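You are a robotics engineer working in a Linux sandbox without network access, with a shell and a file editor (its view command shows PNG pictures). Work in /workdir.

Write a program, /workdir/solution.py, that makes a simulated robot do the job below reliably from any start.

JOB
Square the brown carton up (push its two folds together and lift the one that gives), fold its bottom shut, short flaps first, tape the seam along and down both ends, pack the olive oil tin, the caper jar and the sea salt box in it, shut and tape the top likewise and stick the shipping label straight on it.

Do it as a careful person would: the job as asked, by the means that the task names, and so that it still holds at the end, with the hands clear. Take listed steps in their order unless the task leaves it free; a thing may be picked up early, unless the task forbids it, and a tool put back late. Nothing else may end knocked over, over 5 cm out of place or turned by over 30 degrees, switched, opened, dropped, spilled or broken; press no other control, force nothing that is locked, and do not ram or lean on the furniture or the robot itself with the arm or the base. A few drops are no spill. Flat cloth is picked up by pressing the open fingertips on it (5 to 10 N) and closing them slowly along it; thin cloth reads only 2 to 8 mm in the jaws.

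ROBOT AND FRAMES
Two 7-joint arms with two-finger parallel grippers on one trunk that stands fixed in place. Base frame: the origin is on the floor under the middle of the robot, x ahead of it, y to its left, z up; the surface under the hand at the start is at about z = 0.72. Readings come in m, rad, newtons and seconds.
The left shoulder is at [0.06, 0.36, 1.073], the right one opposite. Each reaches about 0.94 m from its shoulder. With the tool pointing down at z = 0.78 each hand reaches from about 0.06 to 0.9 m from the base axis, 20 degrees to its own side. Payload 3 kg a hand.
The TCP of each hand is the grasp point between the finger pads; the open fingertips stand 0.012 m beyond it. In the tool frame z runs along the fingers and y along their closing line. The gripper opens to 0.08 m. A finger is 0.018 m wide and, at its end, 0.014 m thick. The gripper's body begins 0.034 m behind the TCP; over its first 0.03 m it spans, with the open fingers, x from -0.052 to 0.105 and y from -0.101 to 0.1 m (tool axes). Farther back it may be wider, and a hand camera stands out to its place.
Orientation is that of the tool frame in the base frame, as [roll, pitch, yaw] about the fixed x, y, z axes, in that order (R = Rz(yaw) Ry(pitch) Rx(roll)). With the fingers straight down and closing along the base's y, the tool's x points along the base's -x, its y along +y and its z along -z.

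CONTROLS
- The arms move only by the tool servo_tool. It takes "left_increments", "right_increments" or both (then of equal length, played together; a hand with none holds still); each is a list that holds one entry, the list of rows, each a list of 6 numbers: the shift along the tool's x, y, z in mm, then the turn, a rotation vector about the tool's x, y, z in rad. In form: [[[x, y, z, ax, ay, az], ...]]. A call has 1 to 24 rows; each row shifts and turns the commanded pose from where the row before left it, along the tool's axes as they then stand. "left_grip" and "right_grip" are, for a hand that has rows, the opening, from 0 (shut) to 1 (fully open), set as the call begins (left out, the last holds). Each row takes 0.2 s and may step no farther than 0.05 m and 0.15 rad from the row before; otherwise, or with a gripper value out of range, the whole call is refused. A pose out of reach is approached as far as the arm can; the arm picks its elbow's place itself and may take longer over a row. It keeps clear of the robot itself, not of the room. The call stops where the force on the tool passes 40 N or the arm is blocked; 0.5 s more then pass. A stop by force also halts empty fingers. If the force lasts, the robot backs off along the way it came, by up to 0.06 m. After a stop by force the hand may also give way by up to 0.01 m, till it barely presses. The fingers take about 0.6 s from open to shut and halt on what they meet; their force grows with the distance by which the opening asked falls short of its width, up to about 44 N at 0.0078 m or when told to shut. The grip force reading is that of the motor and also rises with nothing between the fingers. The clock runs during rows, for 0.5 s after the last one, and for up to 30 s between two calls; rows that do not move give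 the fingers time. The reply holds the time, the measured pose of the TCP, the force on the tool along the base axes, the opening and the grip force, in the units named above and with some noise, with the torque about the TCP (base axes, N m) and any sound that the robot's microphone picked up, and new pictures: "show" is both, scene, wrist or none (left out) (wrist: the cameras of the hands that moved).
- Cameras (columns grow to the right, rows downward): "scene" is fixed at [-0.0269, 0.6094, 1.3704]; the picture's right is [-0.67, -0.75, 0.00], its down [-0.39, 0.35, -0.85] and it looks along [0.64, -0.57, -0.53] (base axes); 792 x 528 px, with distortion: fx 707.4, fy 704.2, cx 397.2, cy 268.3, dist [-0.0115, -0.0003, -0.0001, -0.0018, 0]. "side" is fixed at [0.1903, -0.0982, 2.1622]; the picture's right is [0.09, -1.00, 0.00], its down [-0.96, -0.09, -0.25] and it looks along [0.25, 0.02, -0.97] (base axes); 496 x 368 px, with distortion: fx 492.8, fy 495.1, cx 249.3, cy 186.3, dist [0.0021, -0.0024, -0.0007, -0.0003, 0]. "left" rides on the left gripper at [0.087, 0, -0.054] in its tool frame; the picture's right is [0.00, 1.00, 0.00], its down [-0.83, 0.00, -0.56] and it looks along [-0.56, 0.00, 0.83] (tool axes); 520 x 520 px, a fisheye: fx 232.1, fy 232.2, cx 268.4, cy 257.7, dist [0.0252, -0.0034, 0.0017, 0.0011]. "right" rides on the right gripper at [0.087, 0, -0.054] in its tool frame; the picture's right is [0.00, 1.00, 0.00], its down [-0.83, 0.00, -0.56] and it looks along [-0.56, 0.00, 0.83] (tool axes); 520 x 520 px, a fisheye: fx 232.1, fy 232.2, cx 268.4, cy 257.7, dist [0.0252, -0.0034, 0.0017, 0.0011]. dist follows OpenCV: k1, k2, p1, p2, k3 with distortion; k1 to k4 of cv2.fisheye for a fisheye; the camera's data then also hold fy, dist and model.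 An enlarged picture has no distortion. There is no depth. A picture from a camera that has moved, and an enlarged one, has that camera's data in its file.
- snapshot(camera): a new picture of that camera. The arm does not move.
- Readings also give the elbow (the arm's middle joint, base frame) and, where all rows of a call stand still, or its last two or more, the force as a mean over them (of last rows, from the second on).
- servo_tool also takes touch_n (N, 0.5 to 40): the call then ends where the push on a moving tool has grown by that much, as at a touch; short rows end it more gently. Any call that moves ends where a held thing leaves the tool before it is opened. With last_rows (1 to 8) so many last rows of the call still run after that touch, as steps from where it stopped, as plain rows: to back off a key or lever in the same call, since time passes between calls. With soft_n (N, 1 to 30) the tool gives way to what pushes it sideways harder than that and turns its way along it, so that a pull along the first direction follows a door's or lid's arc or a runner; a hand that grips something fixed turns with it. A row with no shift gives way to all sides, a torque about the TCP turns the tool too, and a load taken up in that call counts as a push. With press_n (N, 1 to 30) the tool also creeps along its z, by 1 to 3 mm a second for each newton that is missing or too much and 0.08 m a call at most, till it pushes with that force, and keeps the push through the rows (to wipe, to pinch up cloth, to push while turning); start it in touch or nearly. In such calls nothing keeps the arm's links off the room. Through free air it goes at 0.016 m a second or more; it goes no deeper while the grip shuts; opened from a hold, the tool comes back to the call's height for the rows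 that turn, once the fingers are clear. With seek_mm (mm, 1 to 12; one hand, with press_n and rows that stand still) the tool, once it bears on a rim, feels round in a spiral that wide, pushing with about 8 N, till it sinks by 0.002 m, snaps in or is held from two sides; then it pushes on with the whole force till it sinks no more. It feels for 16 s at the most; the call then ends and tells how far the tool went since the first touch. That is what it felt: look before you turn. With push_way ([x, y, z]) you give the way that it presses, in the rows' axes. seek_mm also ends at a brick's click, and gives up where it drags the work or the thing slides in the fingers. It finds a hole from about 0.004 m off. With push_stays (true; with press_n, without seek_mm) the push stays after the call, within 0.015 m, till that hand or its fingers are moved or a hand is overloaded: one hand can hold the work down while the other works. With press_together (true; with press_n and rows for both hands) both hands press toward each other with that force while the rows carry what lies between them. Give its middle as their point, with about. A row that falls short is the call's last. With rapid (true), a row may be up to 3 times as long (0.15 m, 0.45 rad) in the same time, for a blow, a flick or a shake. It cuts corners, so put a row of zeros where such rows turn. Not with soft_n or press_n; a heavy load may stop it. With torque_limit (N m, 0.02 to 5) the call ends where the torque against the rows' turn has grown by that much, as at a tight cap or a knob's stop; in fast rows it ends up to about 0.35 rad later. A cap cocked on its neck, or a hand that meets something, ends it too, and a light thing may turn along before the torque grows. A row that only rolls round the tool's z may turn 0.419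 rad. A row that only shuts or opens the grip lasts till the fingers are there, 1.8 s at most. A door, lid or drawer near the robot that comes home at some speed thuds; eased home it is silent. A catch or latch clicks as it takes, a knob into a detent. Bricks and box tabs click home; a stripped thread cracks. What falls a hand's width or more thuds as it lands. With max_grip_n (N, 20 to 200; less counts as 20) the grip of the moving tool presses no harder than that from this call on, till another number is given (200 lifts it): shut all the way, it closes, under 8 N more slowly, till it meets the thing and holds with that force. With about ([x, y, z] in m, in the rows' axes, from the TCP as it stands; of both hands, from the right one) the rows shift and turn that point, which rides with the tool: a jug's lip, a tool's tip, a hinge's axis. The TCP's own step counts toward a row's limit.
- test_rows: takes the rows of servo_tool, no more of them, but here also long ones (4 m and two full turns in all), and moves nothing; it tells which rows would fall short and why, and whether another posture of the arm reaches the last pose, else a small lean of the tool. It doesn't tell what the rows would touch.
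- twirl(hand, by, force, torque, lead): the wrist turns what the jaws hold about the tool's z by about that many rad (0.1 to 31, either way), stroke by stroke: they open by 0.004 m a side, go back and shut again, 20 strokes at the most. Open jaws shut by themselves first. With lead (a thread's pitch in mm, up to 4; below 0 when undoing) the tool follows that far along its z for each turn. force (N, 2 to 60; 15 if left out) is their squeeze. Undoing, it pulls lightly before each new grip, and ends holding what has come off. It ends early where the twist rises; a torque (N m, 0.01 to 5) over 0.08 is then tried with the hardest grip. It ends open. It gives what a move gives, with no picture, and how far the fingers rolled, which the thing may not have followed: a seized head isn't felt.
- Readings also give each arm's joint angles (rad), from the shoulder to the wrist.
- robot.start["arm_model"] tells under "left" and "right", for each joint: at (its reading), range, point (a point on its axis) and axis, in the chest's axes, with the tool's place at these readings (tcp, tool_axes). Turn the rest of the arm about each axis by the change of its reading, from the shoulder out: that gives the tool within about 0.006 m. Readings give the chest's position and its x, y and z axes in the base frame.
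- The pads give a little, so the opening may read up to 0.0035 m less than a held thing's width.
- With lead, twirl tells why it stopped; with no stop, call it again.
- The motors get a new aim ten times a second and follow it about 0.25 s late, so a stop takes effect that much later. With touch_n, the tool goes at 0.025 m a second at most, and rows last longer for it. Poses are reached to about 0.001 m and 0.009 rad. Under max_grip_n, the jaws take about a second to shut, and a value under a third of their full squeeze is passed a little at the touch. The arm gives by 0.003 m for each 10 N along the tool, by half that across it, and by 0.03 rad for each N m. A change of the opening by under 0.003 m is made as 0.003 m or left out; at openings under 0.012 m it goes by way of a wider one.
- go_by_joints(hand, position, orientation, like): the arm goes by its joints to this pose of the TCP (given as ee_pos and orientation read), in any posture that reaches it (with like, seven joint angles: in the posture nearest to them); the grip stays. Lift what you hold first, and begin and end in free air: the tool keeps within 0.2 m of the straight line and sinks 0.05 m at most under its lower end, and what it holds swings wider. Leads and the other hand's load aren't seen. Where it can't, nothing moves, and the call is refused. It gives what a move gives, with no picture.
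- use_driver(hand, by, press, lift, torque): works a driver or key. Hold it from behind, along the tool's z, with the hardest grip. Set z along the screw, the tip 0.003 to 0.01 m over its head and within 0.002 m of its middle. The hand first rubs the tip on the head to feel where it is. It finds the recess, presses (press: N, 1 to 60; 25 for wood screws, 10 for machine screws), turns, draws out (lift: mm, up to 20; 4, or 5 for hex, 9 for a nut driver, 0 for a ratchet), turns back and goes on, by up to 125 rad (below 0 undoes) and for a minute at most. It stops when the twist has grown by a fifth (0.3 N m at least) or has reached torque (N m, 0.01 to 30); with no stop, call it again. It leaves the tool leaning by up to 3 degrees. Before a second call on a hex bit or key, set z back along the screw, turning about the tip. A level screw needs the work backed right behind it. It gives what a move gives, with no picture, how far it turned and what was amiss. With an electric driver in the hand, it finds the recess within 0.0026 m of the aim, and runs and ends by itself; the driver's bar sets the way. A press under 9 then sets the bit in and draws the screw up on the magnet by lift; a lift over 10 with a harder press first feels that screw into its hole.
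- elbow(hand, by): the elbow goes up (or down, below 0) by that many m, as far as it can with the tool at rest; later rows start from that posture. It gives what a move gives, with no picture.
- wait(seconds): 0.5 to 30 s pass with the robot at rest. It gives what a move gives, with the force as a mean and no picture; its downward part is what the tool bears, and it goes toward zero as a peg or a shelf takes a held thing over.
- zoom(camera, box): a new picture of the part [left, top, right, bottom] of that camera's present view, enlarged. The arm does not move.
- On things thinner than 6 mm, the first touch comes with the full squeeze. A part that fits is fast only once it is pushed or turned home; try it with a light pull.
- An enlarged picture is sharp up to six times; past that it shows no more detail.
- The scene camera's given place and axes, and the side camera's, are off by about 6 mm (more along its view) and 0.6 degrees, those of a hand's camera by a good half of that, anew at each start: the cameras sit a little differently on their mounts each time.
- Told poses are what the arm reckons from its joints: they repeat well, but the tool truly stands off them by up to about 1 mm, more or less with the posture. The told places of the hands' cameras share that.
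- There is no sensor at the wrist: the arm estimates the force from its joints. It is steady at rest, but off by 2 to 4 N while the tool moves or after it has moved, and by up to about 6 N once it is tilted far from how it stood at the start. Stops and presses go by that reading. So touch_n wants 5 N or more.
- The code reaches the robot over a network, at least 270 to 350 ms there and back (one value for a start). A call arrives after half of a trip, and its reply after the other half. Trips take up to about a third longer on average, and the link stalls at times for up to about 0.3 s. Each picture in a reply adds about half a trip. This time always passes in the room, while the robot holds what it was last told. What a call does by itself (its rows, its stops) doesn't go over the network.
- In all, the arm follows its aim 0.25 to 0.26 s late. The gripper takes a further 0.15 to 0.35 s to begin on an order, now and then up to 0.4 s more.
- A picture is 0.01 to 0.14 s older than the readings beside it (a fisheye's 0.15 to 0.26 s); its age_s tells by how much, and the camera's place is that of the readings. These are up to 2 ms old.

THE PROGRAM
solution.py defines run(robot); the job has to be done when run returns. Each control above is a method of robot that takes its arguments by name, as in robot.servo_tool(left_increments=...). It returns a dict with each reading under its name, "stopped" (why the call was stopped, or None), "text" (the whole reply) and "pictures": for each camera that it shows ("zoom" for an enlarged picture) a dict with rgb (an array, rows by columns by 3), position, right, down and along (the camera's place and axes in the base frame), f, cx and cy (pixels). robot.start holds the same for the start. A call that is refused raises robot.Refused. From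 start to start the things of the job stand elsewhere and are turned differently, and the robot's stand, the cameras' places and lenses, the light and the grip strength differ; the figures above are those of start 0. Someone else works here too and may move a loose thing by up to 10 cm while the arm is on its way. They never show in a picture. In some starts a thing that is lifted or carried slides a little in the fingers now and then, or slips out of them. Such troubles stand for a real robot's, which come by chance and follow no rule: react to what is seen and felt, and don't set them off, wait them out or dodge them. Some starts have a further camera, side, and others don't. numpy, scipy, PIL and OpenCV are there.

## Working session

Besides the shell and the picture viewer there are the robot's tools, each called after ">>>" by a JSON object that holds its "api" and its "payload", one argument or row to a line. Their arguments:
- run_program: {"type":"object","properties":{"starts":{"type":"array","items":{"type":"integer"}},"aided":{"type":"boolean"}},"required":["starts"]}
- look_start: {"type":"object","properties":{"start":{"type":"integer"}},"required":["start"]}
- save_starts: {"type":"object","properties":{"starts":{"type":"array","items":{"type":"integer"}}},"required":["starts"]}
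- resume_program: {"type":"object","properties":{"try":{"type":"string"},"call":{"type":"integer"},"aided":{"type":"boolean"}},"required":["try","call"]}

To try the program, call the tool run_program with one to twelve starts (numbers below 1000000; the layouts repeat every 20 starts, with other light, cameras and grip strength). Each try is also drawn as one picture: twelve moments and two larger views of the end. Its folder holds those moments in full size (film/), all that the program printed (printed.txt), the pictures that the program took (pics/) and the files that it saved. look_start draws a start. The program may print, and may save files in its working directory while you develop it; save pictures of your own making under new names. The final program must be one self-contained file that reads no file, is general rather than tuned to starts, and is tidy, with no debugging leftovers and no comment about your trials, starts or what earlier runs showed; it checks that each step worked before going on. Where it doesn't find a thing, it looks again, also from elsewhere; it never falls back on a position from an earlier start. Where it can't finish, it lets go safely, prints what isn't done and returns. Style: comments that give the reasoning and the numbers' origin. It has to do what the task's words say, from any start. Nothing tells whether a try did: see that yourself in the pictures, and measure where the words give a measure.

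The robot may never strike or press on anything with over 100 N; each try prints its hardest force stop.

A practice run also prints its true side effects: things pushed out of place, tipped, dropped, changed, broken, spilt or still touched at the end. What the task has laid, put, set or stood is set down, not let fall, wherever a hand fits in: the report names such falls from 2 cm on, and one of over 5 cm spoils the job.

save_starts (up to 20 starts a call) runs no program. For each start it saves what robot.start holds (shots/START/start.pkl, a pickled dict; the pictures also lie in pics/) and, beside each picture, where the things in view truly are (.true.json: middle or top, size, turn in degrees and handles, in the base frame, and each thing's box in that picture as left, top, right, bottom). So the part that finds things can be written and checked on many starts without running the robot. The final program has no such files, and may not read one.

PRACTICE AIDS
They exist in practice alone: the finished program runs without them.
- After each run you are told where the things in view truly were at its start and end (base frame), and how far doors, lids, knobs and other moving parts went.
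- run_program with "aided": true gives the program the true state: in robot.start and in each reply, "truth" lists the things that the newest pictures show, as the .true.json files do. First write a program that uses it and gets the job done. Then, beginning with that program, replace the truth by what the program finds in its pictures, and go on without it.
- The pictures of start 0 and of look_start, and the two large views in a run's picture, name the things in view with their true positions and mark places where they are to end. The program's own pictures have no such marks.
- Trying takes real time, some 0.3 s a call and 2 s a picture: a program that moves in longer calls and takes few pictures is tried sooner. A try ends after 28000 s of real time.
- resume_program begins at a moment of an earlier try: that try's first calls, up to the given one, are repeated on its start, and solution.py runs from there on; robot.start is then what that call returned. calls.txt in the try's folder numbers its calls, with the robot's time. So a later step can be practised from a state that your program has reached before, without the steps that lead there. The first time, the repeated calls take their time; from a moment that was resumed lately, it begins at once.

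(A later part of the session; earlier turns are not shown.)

View /tmp/a.jpg

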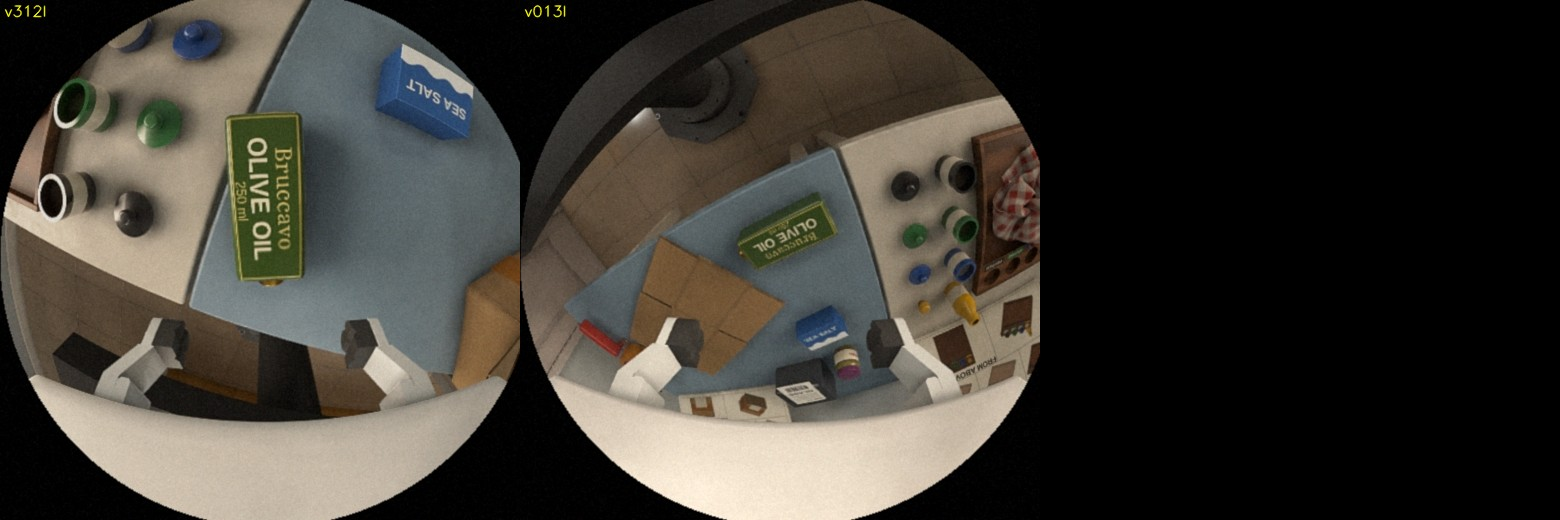

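```bash
cd /workdir/dev; wc -l src/*; cat src/a_base.py src/b_arms.py
```

```text
   214 src/a_base.py
   159 src/b_arms.py
   360 src/c_vision.py
   234 src/d_poses.py
   350 src/e_room.py
   700 src/f_job.py
   110 src/z_debug.py
  2127 total
"""Square a flat carton, tape its bottom, pack it, tape its top and label it.

Everything is found with the two hand cameras, by fitting models made of blocks
to the edges in their pictures. Lengths are in m and angles in degrees. A pose
is a pair (position of the TCP, rotation matrix of the tool) in the base frame.
"""
import collections
import contextlib
import itertools
import math

import cv2
import numpy as np
from scipy.spatial.transform import Rotation

LEFT, RIGHT = 'left', 'right'
HANDS = (LEFT, RIGHT)
SIDE = {LEFT: 1, RIGHT: -1}
X, Y, Z = np.eye(3)

# From the robot's description.
TABLE = 0.72
SHOULDER = {hand: np.array([0.06, 0.36 * SIDE[hand], 1.073]) for hand in HANDS}
TIP = 0.012                                 # fingertips beyond the TCP
OPEN = 0.08
LENS = np.array([0.087, 0.0, -0.054])       # hand camera, in tool axes
GAZE = np.array([-0.562, 0.0, 0.827])

# The carton, measured in rectified pictures: half its inside length and width,
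# the height between the hinges of the long flaps, and the board.
HALF_L, HALF_W, HEIGHT = 0.105, 0.07, 0.101
FLAP, BOARD = 0.0705, 0.0037
SHORT_DROP = 0.004                          # the short flaps hinge that much lower
FLAP_INSET = 0.003                          # a flap is narrower than its wall by this a side
END = HALF_L + BOARD                        # outside of an end wall
RIM_UPRIGHT = TABLE + BOARD / 2 + HEIGHT    # upper hinges when it stands on its shut bottom
RIM_UPENDED = TABLE + FLAP + HEIGHT         # and when it stands on its open flaps

# The goods: length, width and height as they lie, and their colour's name.
TIN, JAR, SALT = 'olive oil tin', 'caper jar', 'sea salt box'
GOODS = {TIN: (0.122, 0.054, 0.04), JAR: (0.052, 0.052, 0.065), SALT: (0.08, 0.054, 0.04)}
LABEL_L, LABEL_W, LABEL_Z = 0.114, 0.076, TABLE + 0.075


class Trouble(Exception):
    """A step did not work out; the message says what was seen or felt."""


# ---------------------------------------------------------------- geometry

def vec(*values):
    return np.array(values, float)


def unit(v):
    v = np.asarray(v, float)
    return v / np.linalg.norm(v, axis=-1, keepdims=True)


def rot(axis, degrees):
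    return Rotation.from_rotvec(unit(axis) * math.radians(degrees)).as_matrix()


def frame(z, x):
    """The rotation with this z axis whose x axis lies nearest to x."""
    z = unit(z)
    x = unit(np.asarray(x, float) - z * np.dot(x, z))
    return np.column_stack([x, np.cross(z, x), z])


def down(yaw):
    """Fingers straight down; at yaw 0 the camera is on the robot's side."""
    return rot(Z, yaw) @ frame(-Z, -X)


def moved(pose, by):
    return pose[0] + by, pose[1]


def raised(pose, by):
    return moved(pose, Z * by)


def backed(pose, by):
    """The pose drawn back along the fingers."""
    return moved(pose, -pose[1][:, 2] * by)


def wrap(angle, middle=0.0, period=360.0):
    return (angle - middle + period / 2) % period - period / 2 + middle


class Place:
    """A level frame: an origin and a turn about the vertical."""

    def __init__(self, x, y, yaw, z=TABLE):
        self.origin, self.yaw, self.axes = vec(x, y, z), float(yaw), rot(Z, yaw)
        self.x, self.y = self.axes[:, 0], self.axes[:, 1]

    def at(self, x, y, z=0.0):
        return self.origin + self.axes @ vec(x, y, z)

    def local(self, points):
        return (np.asarray(points) - self.origin) @ self.axes

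    def spread(self, points):
        return self.origin + np.asarray(points) @ self.axes.T

    def level(self, z):
        return Place(*self.origin[:2], self.yaw, z)

    def shifted(self, x, y, turn=0.0):
        return Place(*self.at(x, y)[:2], self.yaw + turn, self.origin[2])

    @property
    def numbers(self):
        return vec(*self.origin[:2], self.yaw)

    def apart(self, other):
        return float(np.linalg.norm((self.origin - other.origin)[:2]))


# ---------------------------------------------------------------- models
# A model is an array of blocks; a block is a corner and its three edges.

def cuboid(middle, size, axes=np.eye(3)):
    edges = (axes * size).T
    return np.array([[np.asarray(middle) - edges.sum(0) / 2, *edges]])


def disc(middle, radius, thickness, axes=np.eye(3)):
    """Eight bars across one another make a sixteen-sided disc."""
    size = (2 * radius * 0.994, 2 * radius * math.tan(math.pi / 16), thickness)
    return np.vstack([cuboid(middle, size, axes @ rot(Z, 22.5 * k)) for k in range(8)])


def placed(blocks, axes, origin):
    blocks = blocks @ axes.T
    blocks[:, 0] += origin
    return blocks


def carton_blocks(skew, upper, lower):
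    """The carton about its middle, x along its length and z along its walls.

    skew shears the +y wall toward +x. upper and lower hold the inward bends of
    the flaps on the walls at +x, +y, -x and -y.
    """
    shear = vec(math.sin(math.radians(skew)), math.cos(math.radians(skew)), 0) * HALF_W
    corners = [X * HALF_L - shear, X * HALF_L + shear, -X * HALF_L + shear, -X * HALF_L - shear]
    blocks = []
    for k, corner in enumerate(corners):
        span = corners[(k + 1) % 4] - corner
        along = unit(span)
        out = vec(along[1], -along[0], 0)
        half = HEIGHT / 2 - (0 if k % 2 else SHORT_DROP)
        blocks.append([corner - Z * half, span, out * BOARD, Z * 2 * half])
        for up, bend in ((Z, math.radians(upper[k])), (-Z, math.radians(lower[k]))):
            face = out * math.cos(bend) + up * math.sin(bend)
            reach = up * math.cos(bend) - out * math.sin(bend)
            hinge = corner + along * FLAP_INSET + up * half + (out - face) * BOARD / 2
            blocks.append([hinge, span - along * 2 * FLAP_INSET, face * BOARD, reach * FLAP])
    return np.array(blocks)


def lying_carton(p):
    """p: x, y, yaw and the rise of the short walls (2 degrees when flat).

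    x, y is the middle of the long wall that lies on the table; yaw points along
    the walls, from the bottom flaps to the top flaps. The fold that gives is on
    the right.
    """
    rise = math.radians(p[3])
    axes = np.column_stack([-Y, Z, -X])
    middle = vec(0, -HALF_W * math.cos(rise), BOARD + HALF_W * math.sin(rise))
    blocks = placed(carton_blocks(90 - p[3], (0,) * 4, (0,) * 4), axes, middle)
    return placed(blocks, rot(Z, p[2]), vec(p[0], p[1], TABLE))


def standing_carton(rim, lower):
    """The model for p: x, y, yaw, skew and the four upper flaps' bends."""
    def model(p):
        return placed(carton_blocks(p[3], p[4:8], (lower,) * 4), rot(Z, p[2]), vec(p[0], p[1], rim - HEIGHT / 2))
    return model


def carton_on_end(p):
    """p: x, y, yaw of the carton that lies on an end wall, open toward -x, and its flaps' bends."""
    return placed(carton_blocks(0, p[3:7], (90,) * 4), rot(Z, p[2]) @ rot(Y, -90), vec(p[0], p[1], TABLE + END))


# The gun in its own frame: origin in the middle of the handle, x toward the
# nose, z up as it lies on the table. Measured in rectified pictures.
GUN_Z = TABLE + 0.029
GUN_ROLL = vec(0.1215, 0.0255, 0)
GUN_ROLLER, ROLLER_R = vec(0.225, -0.032, 0), 0.012
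GUN_RED = np.vstack([cuboid((0, 0, 0), (0.127, 0.02, 0.028)), disc(GUN_ROLL + Z * 0.024, 0.0375, 0.004)])


def gun_model(p):
    return placed(GUN_RED, rot(Z, p[2]), vec(p[0], p[1], GUN_Z))


def label_model(z):
    """The model for p: x, y and the yaw of the label's length."""
    return lambda p: cuboid((p[0], p[1], z), (LABEL_L, LABEL_W, 0.0004), rot(Z, p[2]))


def good_model(name, size, floor=TABLE):
    """The model for p: x, y, yaw. Of the jar only the lid has a colour of its own."""
    if name == JAR:
        return lambda p: disc((p[0], p[1], floor + size[2] - 0.006), 0.025, 0.012)
    return lambda p: cuboid((p[0], p[1], floor + size[2] / 2), size, rot(Z, p[2]))


# ---------------------------------------------------------------- the arms

EASY_YAW = {LEFT: -80, RIGHT: 60}           # the middle of each wrist's range over the table
CLEAR = 1.1                                 # a TCP this high clears everything on the table
FAST, SLOW, CREEP = 0.045, 0.014, 0.004     # m a row; a hard thing met at SLOW takes some 60 N


def lean_of(turn):
    """The shortest turn that takes fingers pointing down to where these point."""
    axis = np.cross(-Z, turn[:, 2])
    sine = np.linalg.norm(axis)
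    return axis * (math.atan2(sine, -turn[2, 2]) / sine if sine > 1e-9 else 0)


def yaw_of(hand, turn):
    level = Rotation.from_rotvec(-lean_of(turn)).as_matrix() @ turn @ down(0).T
    return wrap(math.degrees(math.atan2(level[1, 0], level[0, 0])), EASY_YAW[hand])


def route(hand, start, end):
    """Poses from start to end that turn the wrist the way round that its joint allows."""
    yaws, leans = [yaw_of(hand, pose[1]) for pose in (start, end)], [lean_of(pose[1]) for pose in (start, end)]
    count = int((abs(yaws[1] - yaws[0]) + math.degrees(np.linalg.norm(leans[1] - leans[0]))) / 7.5) + 1
    return [(start[0] + (end[0] - start[0]) * k,
             Rotation.from_rotvec(leans[0] + (leans[1] - leans[0]) * k).as_matrix()
             @ down(yaws[0] + (yaws[1] - yaws[0]) * k)) for k in np.linspace(0, 1, count + 1)[1:]]


def easy_posture(hand, pose):
    """About the joint angles that reach the pose with the elbow up.

    The arms pick their own postures and drift toward their limits, so they return to this between steps.
    """
    x, y, _ = pose[0] - pose[1][:, 2] * 0.207 - SHOULDER[hand]
    bearing = math.atan2(y, x)
    return [-SIDE[hand] * bearing, 0, 0, 2, 0, 1.1, SIDE[hand] * (math.radians(yaw_of(hand, pose[1])) - bearing)]


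def within_reach(hand, pose):
    """The wrist lies 0.207 m behind the TCP and 0.088 m to the side, and at most 0.719 m from the shoulder."""
    flange = pose[0] - pose[1][:, 2] * 0.207 - SHOULDER[hand]
    along = flange @ pose[1][:, 2]
    stretch = math.hypot(along, math.sqrt(max(flange @ flange - along ** 2, 0)) - 0.088)
    bearing = math.degrees(math.atan2(flange[1], flange[0]))
    # The last joint turns 164 degrees either way from a hand yawed by 45 degrees.
    return stretch < 0.7 and abs(yaw_of(hand, pose[1]) - bearing + 45 * SIDE[hand]) < 155


class Arms:
    """Moves the hands through poses of the base frame and keeps the last readings."""

    def __init__(self, robot):
        self.robot, self.reading, self.heard = robot, {}, ''
        self.call('wait', seconds=0.5)
        self.aim = {hand: self.pose(hand) for hand in HANDS}

    def call(self, control, **arguments):
        try:
            reply = getattr(self.robot, control)(**arguments)
        except self.robot.Refused as refusal:
            raise Trouble(f'{control} was refused: {refusal}') from None
        self.reading.update(reply)
        self.heard += ''.join(line for line in reply['text'].splitlines() if line.startswith('heard'))
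        return reply

    def pose(self, hand):
        return (np.array(self.reading[hand + '_ee_pos']),
                Rotation.from_euler('xyz', self.reading[hand + '_orientation']).as_matrix())

    def opening(self, hand):
        return self.reading[hand + '_opening']

    def force(self, hand):
        return np.array(self.reading[hand + '_contact_force'])

    def rows(self, hand, poses):
        return [[[*map(float, a[1].T @ (b[0] - a[0]) * 1000), *map(float, Rotation.from_matrix(a[1].T @ b[1]).as_rotvec())]
                 for a, b in zip([self.aim[hand], *poses], poses)]]

    def can(self, hand, poses):
        """Whether the arm would get through these poses, 24 at most."""
        return 'fall short' not in self.call('test_rows', **{hand + '_increments': self.rows(hand, poses)})['text']

    def move(self, step=FAST, turn=0.14, grip=None, rest=0, **options):
        """Take left and/or right through a pose or a list of poses, in straight lines and in step.

        step and turn limit a row, grip is the opening of the moving hands and rest adds still rows.
        """
        ways = {hand: options.pop(hand) for hand in HANDS if hand in options}
        ways = {hand: [self.aim[hand], *(way if isinstance(way, list) else [way])] for hand, way in ways.items()}
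        legs = max(len(way) for way in ways.values())
        paths = {hand: [] for hand in ways}
        for leg in range(1, legs):
            spans = {}
            for hand, way in ways.items():
                start, end = way[min(leg - 1, len(way) - 1)], way[min(leg, len(way) - 1)]
                spans[hand] = start, end[0] - start[0], Rotation.from_matrix(start[1].T @ end[1]).as_rotvec()
            count = max(1, *(math.ceil(max(np.linalg.norm(shift) / step, np.linalg.norm(twist) / turn) - 1e-6)
                             for _, shift, twist in spans.values()))
            for hand, (start, shift, twist) in spans.items():
                paths[hand] += [(start[0] + shift * k, start[1] @ Rotation.from_rotvec(twist * k).as_matrix())
                                for k in np.arange(1, count + 1) / count]
        paths = {hand: path + path[-1:] * rest for hand, path in paths.items()}
        total = max(len(path) for path in paths.values())
        for first in range(0, total, 24):
            arguments = dict(options)
            for hand, path in paths.items():
                arguments[hand + '_increments'] = self.rows(hand, path[first:first + 24])
                if grip is not None:
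                    arguments[hand + '_grip'] = min(1.0, grip / OPEN)
            reply = self.call('servo_tool', **arguments)
            short = 'out of reach' in reply['text']
            for hand, path in paths.items():
                # After a stop or a row that fell short the robot goes on from where it is.
                self.aim[hand] = self.pose(hand) if reply['stopped'] or short else path[first:first + 24][-1]
            if short or (reply['stopped'] and 'touch_n' not in options):
                raise Trouble(reply['stopped'] or 'a pose was out of reach')
            if reply['stopped']:
                break
        return reply

    def go(self, **options):
        """Like move, for long ways through free air."""
        for hand in HANDS:
            if hand in options:
                poses = options[hand] if isinstance(options[hand], list) else [options[hand]]
                options[hand] = [p for a, b in zip([self.aim[hand], *poses], poses) for p in route(hand, a, b)]
        return self.move(**options)

    def both(self, poses, values, **options):
        """Move the left hand through poses(1, value) and the right through poses(-1, value)."""
        return self.move(**{hand: [poses(SIDE[hand], value) for value in values] for hand in HANDS}, **options)

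    def grip(self, hand, opening, **options):
        """Four still rows cover the fingers' delay and their travel."""
        self.move(grip=opening, rest=3, **{hand: self.aim[hand]}, **options)
        return self.opening(hand)

    def rise(self, *hands):
        low = {hand: raised(self.aim[hand], CLEAR - self.aim[hand][0][2]) for hand in hands
               if self.aim[hand][0][2] < CLEAR - 0.02}
        if low:
            self.move(**low)

    def ease(self, hand, pose):
        """Go to a high pose in an easy posture."""
        self.rise(hand)
        try:
            self.call('go_by_joints', hand=hand, position=[*map(float, pose[0])], like=easy_posture(hand, pose),
                      orientation=[*map(float, Rotation.from_matrix(pose[1]).as_euler('xyz'))])
            self.aim[hand] = self.pose(hand)
        except Trouble:
            self.go(**{hand: pose})

    def park(self, hand):
        """Out of the other arm's way."""
        self.ease(hand, (vec(0.45, 0.25, CLEAR), down(-60)) if hand == LEFT else (vec(0.45, -0.65, CLEAR), down(20)))
```

```bash
cd /workdir/dev; cat src/c_vision.py
```

```text
# ---------------------------------------------------------------- pictures

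# Colours as hue, its tolerance, and least and greatest saturation in the plane
# (log red/green, log blue/green), with white at the origin. Light and shade
# leave these alone, and the table's blue tells each camera's colour cast.
TABLE_CHROMA = (-0.18, 0.13)
TINTS = {'table': (144, 28, 0.13, 0.38), 'card': (-59, 16, 0.29, 0.66), 'tape': (-59, 16, 0.6, 9),
         'red': (-5, 16, 0.6, 9),
         TIN: (-120, 35, 0.18, 9), JAR: (39, 20, 0.4, 9), SALT: (140, 18, 0.45, 9)}
GOOD_TINTS = {TIN: TIN, JAR: JAR, SALT: (SALT, 'white')}


def ramp(value, middle, width):
    return np.clip(0.5 + (value - middle) / width, 0, 1)


class Eye:
    """What is learned about a hand camera: its colour cast and how it sits on its mount."""

    def __init__(self, rgb):
        seen = rgb[60:300, 100:420].reshape(-1, 3) + 3.0
        chroma = np.log(seen[:, ::2] / seen[:, 1:2])
        middle = vec(*TABLE_CHROMA)
        for radius in (0.2, 0.12, 0.08, 0.08):      # climb to the table's cluster
            near = np.linalg.norm(chroma - middle, axis=1) < radius
            if not near.any():
                raise Trouble('the table is not in view')
            middle = np.median(chroma[near], axis=0)
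        self.cast = (middle - TABLE_CHROMA).astype(np.float32)
        self.table_level = float(np.median(seen[near, 1]))
        self.mount = np.zeros(6)                    # shift and turn, in the camera's axes


class View:
    """A fisheye picture with its place in the room."""

    def __init__(self, picture, eye):
        self.picture, self.eye, self.tints = picture, eye, {}
        self.rgb = cv2.GaussianBlur(picture['rgb'].astype(np.float32), (0, 0), 0.6)
        smooth = cv2.GaussianBlur(self.rgb, (0, 0), 0.7) + 3
        a, b = np.moveaxis(np.log(smooth[..., ::2] / smooth[..., 1:2]) - eye.cast, -1, 0)
        self.hue, self.saturation = np.degrees(np.arctan2(b, a)), np.hypot(a, b)
        self.level = smooth[..., 1] / eye.table_level
        self.settle()

    def settle(self):
        told = np.array([self.picture[key] for key in ('right', 'down', 'along')]).T
        self.position = self.picture['position'] + told @ self.eye.mount[:3]
        self.axes = told @ Rotation.from_rotvec(self.eye.mount[3:]).as_matrix()

    def tint(self, name):
        """From 0 to 1 for each pixel: how well it has this colour, or one of these."""
        if name not in self.tints:
            if isinstance(name, tuple):
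                match = np.max([self.tint(one) for one in name], axis=0)
            elif name == 'white':
                match = ramp(-self.saturation, -0.13, 0.06) * ramp(self.level, 1.1, 0.2)
            else:
                hue, spread, least, most = TINTS[name]
                match = (ramp(-abs(wrap(self.hue - hue)), -spread, 8)
                         * ramp(self.saturation, least, 0.06) * ramp(-self.saturation, -most, 0.1))
            self.tints[name] = match.astype(np.float32)
        return self.tints[name]

    def project(self, points):
        """Pixels of these points, and whether each lies in the free part of the picture."""
        c = self.picture
        x, y, z = np.moveaxis((points - self.position) @ self.axes, -1, 0)
        across = np.hypot(x, y) + 1e-12
        angle = np.arctan2(across, z)
        scale = angle * np.polyval([*c['dist'][::-1], 1], angle ** 2) / across
        u, v = c['f'] * x * scale + c['cx'], c['fy'] * y * scale + c['cy']
        # The image circle ends at 62 degrees; the hand's own fingers begin 15 degrees under the middle.
        return np.stack([u, v], -1).astype(np.float32), (angle < 1.05) & (y * scale < 0.26)

    def sample(self, image, points):
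        """The image's values at an array of points, rows by columns by 3."""
        pixels, free = self.project(points)
        return cv2.remap(image, pixels[..., 0], pixels[..., 1], cv2.INTER_LINEAR), free


def first_hit(blocks, origin, rays):
    """How far each ray runs till it meets a block."""
    inverse = np.linalg.inv(blocks[:, 1:])
    start = np.einsum('bi,bij->bj', origin - blocks[:, 0], inverse)
    way = np.einsum('ri,bij->rbj', rays, inverse)
    way[abs(way) < 1e-9] = 1e-9
    a, b = -start / way, (1 - start) / way
    enter, leave = np.minimum(a, b).max(-1), np.maximum(a, b).min(-1)
    return np.where((enter < leave) & (enter > 0), enter, np.inf).min(1)


class Outline:
    """Points on those edges of a model that a view sees against something behind."""

    def __init__(self, blocks, view, spacing=0.006):
        eye = np.einsum('bi,bij->bj', view.position - blocks[:, 0], np.linalg.inv(blocks[:, 1:]))
        facing = np.stack([eye < 0, eye > 1], -1)
        index, local, way = [], [], []
        for b, k, s, t in itertools.product(range(len(blocks)), range(3), (0, 1), (0, 1)):
            i, j = (k + 1) % 3, (k + 2) % 3
            count = int(np.linalg.norm(blocks[b, k + 1]) / spacing)
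            if count and facing[b, i, s] != facing[b, j, t]:
                spots = np.zeros((count, 3))
                spots[:, i], spots[:, j], spots[:, k] = s, t, (np.arange(count) + 0.5) / count
                index += [b] * count
                local += [*spots]
                way += [blocks[b, k + 1]] * count
        self.index, self.local = np.array(index), np.array(local)
        points = self.points(blocks)
        sight = points - view.position
        distance = np.linalg.norm(sight, axis=1)
        out = unit(np.cross(way, sight))
        middles = blocks[:, 0] + blocks[:, 1:].sum(1) / 2
        out *= np.sign(((points - middles[self.index]) * out).sum(1))[:, None]
        pixel = distance / view.picture['f']
        behind = first_hit(blocks, view.position, unit(sight + out * pixel[:, None] * 1.5)) - distance
        keep = (behind > 0.006) & view.project(points)[1]
        self.index, self.local, self.out = self.index[keep], self.local[keep], out[keep]
        self.pixel, self.bare = pixel[keep], np.isinf(behind[keep])

    def points(self, blocks):
        own = blocks[self.index]
        return own[:, 0] + np.einsum('ni,nij->nj', self.local, own[:, 1:])

    def search(self, blocks, view, tint, reach):
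        """For each point, how many pixels farther out the picture has its edge, and how clearly."""
        steps = np.arange(-reach - 3, reach + 3.1, 0.5)
        line = self.points(blocks)[:, None] + (self.out * self.pixel[:, None])[:, None] * steps[:, None]
        colour, own = view.sample(view.rgb, line)[0], view.sample(view.tint(tint), line)[0]
        slope = np.linalg.norm(colour[:, 2:] - colour[:, :-2], axis=-1)
        before, at, after = slope[:, 4:-6], slope[:, 5:-5], slope[:, 6:-4]
        contrast = at / (colour[:, 6:-6].mean(-1) + 25)
        # The thing's colour has to lie inside the edge and, on the bare outline, not outside it.
        clear = np.clip(contrast / 0.12, 0, 1) ** 2 * own[:, 1:-11] * (1 - 0.8 * self.bare[:, None] * own[:, 11:-1])
        clear *= (at >= before) & (at > after)
        best = np.argmax(clear * np.sqrt(contrast) * np.exp(-(steps[6:-6] / reach) ** 2), axis=1)
        pick = np.arange(len(best)), best
        bend = np.minimum(before[pick] - 2 * at[pick] + after[pick], -1e-6)
        return steps[6:-6][best] + np.clip((before[pick] - after[pick]) / bend / 4, -0.25, 0.25), clear[pick]


def fit(model, guess, spread, views, tint, calibrate=False, reaches=(12, 8, 5, 3, 2, 2)):
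    """Pull the model's edges onto those in the pictures; returns its numbers and the share that agree.

    spread is how far each number may be from the guess. With calibrate, the
    mounts of the cameras are fitted too (told to be off by about 3 mm and 0.35 degrees).
    """
    eyes = list(dict.fromkeys(view.eye for view in views)) if calibrate else []
    count = len(guess)
    prior = np.concatenate([guess, np.zeros(6 * len(eyes))])
    scale = np.concatenate([spread, np.tile([0.003] * 3 + [0.005] * 3, len(eyes))])
    numbers = np.concatenate([guess, *(eye.mount for eye in eyes)]).astype(float)
    agree = 0.0
    for reach in reaches:
        blocks = model(numbers[:count])
        nudged = [model(numbers[:count] + step * 1e-3) for step in np.diag(spread)]
        slopes, misses, weights = [], [], []
        for view in views:
            outline = Outline(blocks, view)
            if not len(outline.index):
                continue
            miss, weight = outline.search(blocks, view, tint, reach)
            points, out = outline.points(blocks), outline.out / outline.pixel[:, None]
            slope = np.zeros((len(points), len(numbers)))
            slope[:, :count] = np.stack([((outline.points(b) - points) * out).sum(1) * 1e3 for b in nudged], 1)
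            if calibrate:
                k = count + 6 * eyes.index(view.eye)
                lever = np.cross(points - view.position, out)
                slope[:, k:k + 6] = -np.hstack([out @ view.axes, lever @ view.axes]) * scale[k:k + 6]
            slopes, misses, weights = slopes + [slope], misses + [miss], weights + [weight]
        if not slopes:
            return numbers[:count], 0.0
        slope, miss, weight = np.vstack(slopes), np.concatenate(misses), np.concatenate(weights)
        step = np.zeros(len(numbers))
        for tolerance in (reach, reach / 2, reach / 3, reach / 3):
            # Neighbouring points err together, so each counts for a quarter.
            robust = weight / (1 + ((miss - slope @ step) / tolerance) ** 2) ** 2 / 4
            step = np.linalg.solve(slope.T @ (slope * robust[:, None]) + np.eye(len(step)),
                                   slope.T @ (miss * robust) + (prior - numbers) / scale)
        numbers += step * scale
        agree = float(np.mean((abs(miss - slope @ step) < 1.3) & (weight > 0.2)))
        for k, eye in enumerate(eyes):
            eye.mount = numbers[count + 6 * k:count + 6 * k + 6].copy()
        for view in views:
            view.settle()
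    return numbers[:count], agree


# The room from above, in squares of 2 mm: all that the arms can reach on the table.
GRID = 0.002
PLAN_X, PLAN_Y = np.arange(0.1, 1.15, GRID), np.arange(-0.85, 0.55, GRID)


def from_above(view, tint, z):
    """Where on the level z the view shows that colour, rows along x and columns along y."""
    points = np.stack([*np.meshgrid(PLAN_X, PLAN_Y, indexing='ij'), np.full((len(PLAN_X), len(PLAN_Y)), z)], -1)
    match, free = view.sample(view.tint(tint), points)
    return ((match > 0.5) & free).astype(np.uint8)


def patches(view, tint, z, close=0.008, least=0.0004):
    """The patches of a colour on the level z, each as its outline's points."""
    size = int(close / GRID) | 1
    mask = cv2.morphologyEx(from_above(view, tint, z), cv2.MORPH_CLOSE, np.ones((size, size)))
    mask = cv2.morphologyEx(mask, cv2.MORPH_OPEN, np.ones((3, 3)))
    outlines = cv2.findContours(mask, cv2.RETR_EXTERNAL, cv2.CHAIN_APPROX_NONE)[0]
    return [np.column_stack([PLAN_X[o[:, 0, 1]], PLAN_Y[o[:, 0, 0]]]).astype(np.float32)
            for o in outlines if cv2.contourArea(o) * GRID ** 2 > least]


def rectangle(points):
    """x, y, the yaw of the longer side, length and width of the least rectangle round the points."""
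    (x, y), (a, b), yaw = cv2.minAreaRect(points * 1000)
    return x / 1000, y / 1000, wrap(yaw if a > b else yaw + 90, period=180), max(a, b) / 1000, min(a, b) / 1000


def best_fit(tries, views, tint, spread, least):
    """Of several (model, guess) pairs the fit that agrees best, as (numbers, model), or None."""
    results = [(*fit(model, guess, spread, views, tint), model) for model, guess in tries]
    numbers, agree, model = max(results, key=lambda result: result[1], default=(None, 0, None))
    return (numbers, model) if agree > least else None


def find_table(views):
    """The x of the table's front edge and the y of its left and right edges."""
    blue = np.max([from_above(view, 'table', TABLE) for view in views], axis=0)
    blue = cv2.morphologyEx(blue, cv2.MORPH_OPEN, np.ones((3, 3)))
    count, labels, stats, _ = cv2.connectedComponentsWithStats(blue)
    if count < 2:
        raise Trouble('the table is not in view')
    blue = labels == 1 + np.argmax(stats[1:, cv2.CC_STAT_AREA])
    columns = blue[:, blue.any(0)]
    front = float(np.percentile(PLAN_X[columns.argmax(0)], 25))
    rows = blue[(PLAN_X > front + 0.02) & (PLAN_X < front + 0.4)]
    rows = rows[rows.any(1)]
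    return (front, float(np.percentile(PLAN_Y[::-1][rows[:, ::-1].argmax(1)], 75)),
            float(np.percentile(PLAN_Y[rows.argmax(1)], 25)))


def find_flat_carton(views, on_table):
    tries = []
    for view in views:
        for patch in patches(view, 'card', TABLE + 0.008, least=0.03):
            x, y, yaw, length, width = rectangle(patch)
            if on_table(x, y):
                middle = Place(x, y, wrap(yaw + 90, period=180)).shifted(0, HALF_W)
                tries.append((lying_carton, vec(*middle.numbers, 2)))
    found = best_fit(tries, views, 'card', (0.02, 0.02, 5, 0.1), 0.6)
    return found and Place(*found[0][:3])


def find_gun(views, on_table):
    """The gun shows two red patches: the round hub and the long handle."""
    tries = []
    for view in views:
        shapes = [rectangle(patch) for patch in patches(view, 'red', GUN_Z + 0.02)]
        for hub, handle in itertools.permutations([s for s in shapes if on_table(*s[:2])], 2):
            way = vec(*hub[:2]) - handle[:2]
            if hub[4] > 0.06 and handle[3] > 0.09 and abs(np.linalg.norm(way) - np.linalg.norm(GUN_ROLL)) < 0.025:
                yaw = math.degrees(math.atan2(way[1], way[0]) - math.atan2(GUN_ROLL[1], GUN_ROLL[0]))
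                tries.append((gun_model, Place(*hub[:2], yaw).shifted(*-GUN_ROLL[:2]).numbers))
    found = best_fit(tries, views, 'red', (0.01, 0.01, 5), 0.5)
    return found and Place(*found[0], GUN_Z)


def find_label(views, where, z=LABEL_Z):
    tries = []
    for view in views:
        for patch in patches(view, 'white', z, close=0.012, least=0.004):
            x, y, yaw, length, width = rectangle(patch)
            if where(x, y) and abs(length - LABEL_L) < 0.02 and abs(width - LABEL_W) < 0.02:
                tries.append((label_model(z), vec(x, y, yaw)))
    found = best_fit(tries, views, 'white', (0.01, 0.01, 5), 0.5)
    return found and Place(*found[0], z)


def find_good(name, views, on_table):
    size = GOODS[name]
    tries = []
    for view in views:
        for patch in patches(view, name, TABLE + size[2] - 0.004, close=0.016, least=0.001):
            x, y, yaw, length, width = rectangle(patch)
            if on_table(x, y):
                # The salt box's blue leaves out a white band along one side.
                sides = (-0.008, 0.008) if name == SALT else (0,)
                tries += [(good_model(name, size), Place(x, y, yaw).shifted(0, side).numbers) for side in sides]
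    found = best_fit(tries, views, GOOD_TINTS[name], (0.01, 0.01, 10), 0.35)
    place = found and Place(*found[0])
    if place and name == TIN:
        # Its x is to point to the brass spout.
        ends = np.array([[place.at(s * x, 0, 0.025) for x in (0.066, 0.068, 0.07)] for s in (1, -1)])
        colours = np.sum([view.sample(view.rgb, ends)[0] for view in views], axis=(0, 2)) + 1
        place = place.shifted(0, 0, 180 * np.argmax(colours[:, 0] / colours[:, 2]))
    return place


def refit(model, place, tint, first, close):
    """The place from the view that found it and a close one; None if by the close one it is not there any more."""
    numbers, agree = fit(model, place.numbers, (0.005, 0.005, 4), [close], tint)
    if agree < 0.3 or Place(*numbers).apart(place) > 0.012:
        return None
    return Place(*fit(model, numbers, (0.005, 0.005, 4), [first, close], tint, reaches=(5, 3, 2, 2))[0], place.origin[2])


def likeliest(model, shape, near, views):
    """Where within 0.18 m and 90 degrees of a place the carton of this shape lies best inside its colour."""
    cloud = dots(model(vec(0, 0, 0, *shape)), 0.02)
    cloud = cloud[::len(cloud) // 200]
    shifts = np.array([(x, y, 0) for x, y in around(near, 0.18, 0.015)])
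    scores = {}
    for yaw in near.yaw + np.arange(-81, 91, 9):
        points = shifts[:, None] + cloud @ rot(Z, yaw).T
        score = sum(np.where(free, match, 0.5).mean(1) for match, free in
                    (view.sample(view.tint(('card', 'tape')), points) for view in views))
        scores[score.max()] = vec(*shifts[score.argmax(), :2], yaw, *shape)
    return scores[max(scores)]


def lies_in(name, box, views):
    """Whether 3 square cm of a good's colour show through the carton's opening."""
    ticks = np.stack(np.meshgrid(np.arange(-HALF_L, HALF_L, GRID), np.arange(-HALF_W, HALF_W, GRID), 0), -1)[:, :, 0]
    return any((view.sample(view.tint(name), box.spread(ticks))[0] > 0.5).sum() * GRID ** 2 > 0.0003 for view in views)


def tape_cover(box, views):
    """The share of the seam that is taped, and how far the tape runs down the far and the near end.

    The first view sees the far end and the second the near one. Tape is twice
    as saturated as the card beside it, except where it glares.
    """
    def taped(view, line):
        across = np.array([[box.at(x, y, z) for y in (-0.012, 0, 0.012, -0.045, 0.045)] for x, z in line])
        saturation = view.sample(view.saturation.astype(np.float32), across)[0]
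        return saturation[:, :3].mean(1) > 1.3 * saturation[:, 3:].mean(1)

    seam = [(x, BOARD) for x in np.linspace(-0.1, 0.1, 41)]
    depths = np.arange(0.006, 0.07, 0.002)
    legs = [taped(view, [(s * END, -depth) for depth in depths]) for view, s in zip(views, (1, -1))]
    return (np.max([taped(view, seam) for view in views], axis=0).mean(),
            *(BOARD + depths[np.argmin([*leg[:-1], False])] for leg in legs))


def find_leaflet(view, room):
    """The x of the foot of the leaflet that leans at the back of the table, and the y of its two ends."""
    white = from_above(view, 'white', TABLE)
    white[:, (PLAN_Y > room.left - 0.02) | (PLAN_Y < room.right - 0.02)] = 0
    white[PLAN_X < room.front + 0.2] = 0
    white = cv2.morphologyEx(white, cv2.MORPH_CLOSE, np.ones((3, 3)))
    # Only the leaflet is white over 0.16 m across; the label is narrower.
    white = cv2.morphologyEx(white, cv2.MORPH_OPEN, np.ones((1, int(0.16 / GRID))))
    columns = white.any(0)
    if columns.sum() * GRID < 0.2:
        return None
    y, x = PLAN_Y[columns], PLAN_X[white[:, columns].argmax(0)]
    foot = x < np.percentile(x, 30) + 0.03
    # It is 0.42 m wide; the feeder may hide its left end.
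    return float(np.percentile(x[foot], 5)), float(max(y[foot].max(), y[foot].min() + 0.42)), float(y[foot].min())
```

```bash
cd /workdir/dev; cat src/d_poses.py
```

```text
# ---------------------------------------------------------------- how the hands meet the carton
# A standing carton is given as a Place: the middle of its rim (the upper hinges
# of the long flaps), x along the seam. s is +1 or -1 for the wall at +y or -y
# (long flaps) or at +x or -x (short flaps). A flap's bend counts inward.

def touching(turn, point, normal, opening=0.0, toward=None):
    """The pose whose fingertips just meet the plane through point; with toward, only the finger on that side."""
    tips = np.array([(x, s * (opening / 2 + y), TIP) for s in (1, -1) for x in (-0.009, 0.009) for y in (0, 0.014)])
    if toward is not None:
        tips = tips[tips[:, 1] * (turn[:, 1] @ toward) > 0]
    tips = tips @ turn.T
    middle = tips.mean(0)
    return point - middle + normal * (middle @ normal - (tips @ normal).min()), turn


def leaning(place, s, lean):
    """Fingers down, closing along the place's x, leaning out toward s * y, the camera on that side too."""
    return place.axes @ rot(X, -s * lean) @ frame(-Z, s * Y)


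def long_flap(box, s, bend):
    """The hinge of a long flap, its outer normal and its direction."""
    turn = box.axes @ rot(X, s * bend)
    return box.at(0, s * HALF_W), turn @ (s * Y), turn @ Z


def short_flap(box, s, bend, aside):
    turn = box.axes @ rot(Y, -s * bend)
    return box.at(s * HALF_L, aside, -SHORT_DROP), turn @ (s * X), turn @ Z


def vantage(point, azimuth, out=0.12, up=0.236, lean=18):
    """A hand whose camera looks at the point from that side, over its own fingers."""
    place = Place(*point[:2], azimuth, point[2])
    return place.at(out, 0, up), place.axes @ rot(Y, lean) @ frame(-Z, X)


def sliding(flat, s, aside, swing, z=0.0):
    """An open hand on the flat carton; 2.5 mm into its surface, which is higher on the right, make 6 N."""
    point = flat.at(0, s * 0.115 - HALF_W + aside, TIP + (0.007 if s > 0 else 0.01) + z)
    return point, rot(Z, swing) @ leaning(flat, s, 0)


# While the carton rises both hands drift to the right by this much, which keeps the left one off the goods.
SQUARE_DRIFT = 0.07


def drift(rise):
    return np.interp(rise, [8, 40], [0, SQUARE_DRIFT])


def at_fold(flat, s, lean, y, z):
    """The inner corners of the fingertips at a fold of the lying carton."""
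    turn = leaning(flat, s, lean)
    return flat.at(0, y, z) - turn @ vec(-0.009, 0, TIP), turn


def squaring(flat, rise, slack=0.0):
    """Both hands' poses when the short walls have risen by this much.

    Past 60 degrees the left wall would meet the hand's body, so from 56 on the
    left hand lifts its fold and the carton rocks over its right bottom edge. That
    hand leans only once the drift is over, for the lean brings its tips down to
    the table. The arms give 0.5 mm a newton: 11 mm of squeeze is the 20 N that
    let the right fingers lift their fold at first.
    """
    wall = math.radians(np.interp(rise, [0, 56, 72], [0, 56, 62]))
    rock = math.radians(rise) - wall
    squeeze = np.interp(rise, [8, 14, 25, 60, 90, 125], [0.011, 0.006, 0.003, 0.002, 0.002, 0.001]) - slack
    corner = -HALF_L - drift(rise)
    left = at_fold(flat, 1, np.interp(rise, [42, 56, 66], [0, 9, 14]),
                   corner + 2 * HALF_L * math.cos(rock) + 0.003 * math.sin(math.radians(rise)) - squeeze,
                   (2 * HALF_L - 0.003) * math.sin(rock) + 0.0037)
    right = at_fold(flat, -1, np.interp(rise, [20, 60], [8, 0]),
                    corner - 2 * HALF_W * math.cos(wall) - 0.004 * math.sin(math.radians(min(rise, 90))) + squeeze,
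                    (2 * HALF_W - 0.005) * math.sin(wall) + 0.004)
    return left, right


def level_pinch(place, point, swing):
    """The left hand level, its jaws one above the other and its camera on the left, at a level flap."""
    return point, place.axes @ rot(Z, swing) @ frame(X, Y)


def upright_pinch(box, s):
    return box.at(0, s * (HALF_W + BOARD / 2), FLAP - 0.018), box.axes @ down(180)


def short_push(box, s, bend, away=0.0):
    """The inner finger of an open hand on the outside of a short flap.

    It stands 10 mm toward the corner that is too wide, so that the flap, as it
    comes down between the long walls, wedges the carton square.
    """
    hinge, normal, way = short_flap(box, s, bend, s * 0.01)
    reach = np.interp(bend, [90, 120, 150], [0.055, 0.05, 0.044])
    turn = box.axes @ rot(Y, s * 25) @ frame(-Z, -s * Y)
    return touching(turn, hinge + normal * (BOARD + away) + way * reach, normal, OPEN, -s * box.x)


def short_press(box, s, bend, lift=0.0):
    """The shut fingers' end on the top edge of a short flap; near its shut position on its face."""
    hinge, normal, way = short_flap(box, s, bend, 0.02)
    lean = np.interp(bend, [0, 25, 60, 90], [20, 30, 25, 15])
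    turn = box.axes @ rot(Y, s * lean) @ frame(-Z, Y)
    if bend + lean < 85:
        position = hinge + normal * BOARD + way * (FLAP - SHORT_DROP) - turn[:, 2] * TIP
    else:
        position = touching(turn, hinge + normal * BOARD + way * np.interp(bend, [60, 80], [0.06, 0.052]), normal)[0]
    return position + Z * (lift - np.interp(bend, [15, 40, 70], [0.003, 0.002, 0.001])), turn


def long_press(box, s, bend, lift=0.0):
    """The fingers' ends on a long flap.

    A push from the side would slide the empty carton, so there they bear on the
    flap's top edge from above and hold it by friction. The two hands lean
    apart, the left one less: its wrist would pass through straight and flip.
    """
    hinge, normal, way = long_flap(box, s, bend)
    lean = np.interp(bend, [0, 25, 38, 80], [20, 28, 28, 30] if s > 0 else [20, 35, 42, 58])
    turn = leaning(box, s, lean)
    empty = box.origin[2] > RIM_UPRIGHT + 0.01
    if empty and bend + lean < 90:
        depth = np.interp(bend, [15, 40, 70], [0.005, 0.003, 0.001])
        return hinge + normal * BOARD + way * FLAP + turn @ vec(0.003, 0, -TIP) + Z * (lift - depth), turn
    reach = np.interp(bend + lean, [90, 115], [0.066, 0.056]) if empty else 0.056
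    position = touching(turn, hinge + normal * BOARD + way * reach, normal)[0]
    return position + normal * (lift if bend < 45 else 0) + Z * (lift - np.interp(bend, [70, 90], [0.001, 0.002])), turn


def hold_short(box, z, x=0.0, tilt=0.0):
    """The open left hand with a finger on each short flap, close to the left long flap."""
    return touching(box.axes @ rot(X, -8) @ rot(Y, tilt) @ frame(-Z, Y), box.at(x, 0.028, z), Z, OPEN)


def hold_long(box, z):
    """The open left hand with a finger on each long flap, leaning away from the right arm's way."""
    return touching(box.axes @ rot(Z, -48) @ rot(Y, -42) @ frame(-Z, X), box.at(-0.04, 0, BOARD + z), Z, OPEN)


def hold_side(box, z):
    """The open left hand on the left rim, clear of the tape."""
    return touching(leaning(box, 1, 35), box.at(0, 0.055, BOARD + z), Z, OPEN)


def at_wall(box, s, gap, lean, opening, x=0.0, z=-0.025):
    return touching(leaning(box, s, lean), box.at(x, s * (HALF_W + BOARD + gap), z), s * box.y, opening)


def nudging(box, s, gap):
    return at_wall(box, s, gap, 30 if box.origin[2] > RIM_UPRIGHT + 0.01 else 15, OPEN)


def clamping(box, s, gap):
    """Nearly level, so that the fingers' ends bear on the wall: their sides are too smooth to hold it."""
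    return at_wall(box, s, gap, 82, 0.05, x=-0.055, z=-0.02)


def splaying(box, s, bend, away=0.0):
    """The fingers on the inside of a long flap that is bent outward (below 0)."""
    hinge, normal, way = long_flap(box, s, bend)
    point = hinge + way * np.interp(bend, [-150, -90], [0.045, 0.055]) - normal * away
    return touching(leaning(box, s, np.interp(bend, [-90, -20], [3, 20])), point, -normal, 0.06)


def unsplaying(box, s, bend, away=0.0):
    """The side of the fingers at the edge of a splayed long flap; once it is up, their tips on its outside."""
    hinge, normal, way = long_flap(box, s, bend)
    turn = leaning(box, s, 25)
    if bend < -25:
        return hinge + way * FLAP + normal * BOARD + turn[:, 0] * (0.009 + away), turn
    return touching(turn, hinge + way * 0.058 + normal * (BOARD + away), normal, 0.06)


def quarter_turn(start, end):
    """Middles and turns of a carton that is lifted, tipped away from the robot by 90 degrees and lowered.

    start and end are Places at its middle. Midway that is 0.22 m up: its corners
    hang 0.135 m under it and have to pass over the label feeder.
    """
    way = [(start.origin + Z * 0.02, np.eye(3))]
    for share in np.linspace(0, 1, 16):
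        middle = start.origin + (end.origin - start.origin) * share
        middle[2] = TABLE + 0.22
        way.append((middle, rot(Z, start.yaw + (end.yaw - start.yaw) * share) @ rot(Y, 90 * share) @ start.axes.T))
    return way + [(end.origin + Z * 0.012, way[-1][1])]


def carried(pose, about, way):
    return [(middle + turn @ (pose[0] - about), turn @ pose[1]) for middle, turn in way]


# The gun is taken from above where its handle ends at the roll, near its centre of weight.
GUN_GRIP = vec(0.04, 0, 0.002)
GUN_GRASP = GUN_GRIP, down(0)


def gun_at(box, x, z, lean):
    """The gun's frame with its roller's axis at x along the seam and z over the shut flaps.

    At lean 0 its nose points straight down; a greater lean tips the handle toward the robot.
    """
    axes = box.axes @ rot(Y, -lean) @ np.column_stack([-Z, X, -Y])
    return box.at(x, 0, BOARD + z) - axes @ GUN_ROLLER, axes


def holding(thing, grasp):
    """The hand's pose that puts a thing, gripped so, at this pose."""
    return thing[0] + thing[1] @ grasp[0], thing[1] @ grasp[1]


def top_grip(place, z, lean, roll=0):
    """The fingertips at the height z over a place, closing across its x, the camera toward +x."""
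    turn = place.axes @ rot(X, roll) @ rot(Y, lean) @ frame(-Z, X)
    return place.level(z).origin - turn[:, 2] * TIP, turn


def label_pinch(place, x, y, z, pitch=35):
    """The left hand's fingertips at a point of the place, pointing along its x and pitched down."""
    turn = place.axes @ rot(Y, pitch) @ frame(X, Y)
    return place.at(x, y, z) - turn[:, 2] * TIP, turn


def label_way(label):
    """The hand's way to the label's near end, and back with the label.

    Pinched 20 mm in at a pitch of 35 degrees, its end bends up by 12 mm.
    """
    def at(x, z):
        return label_pinch(label, x - LABEL_L / 2 + 0.02, 0, z + 0.012)
    return ([at(-0.04, 0.03), at(-0.04, -0.006), at(-0.004, -0.006), at(0, 0)],
            [at(-0.01, 0.004), at(-0.03, 0.015), at(-0.06, 0.04), at(-0.08, 0.13)])
```

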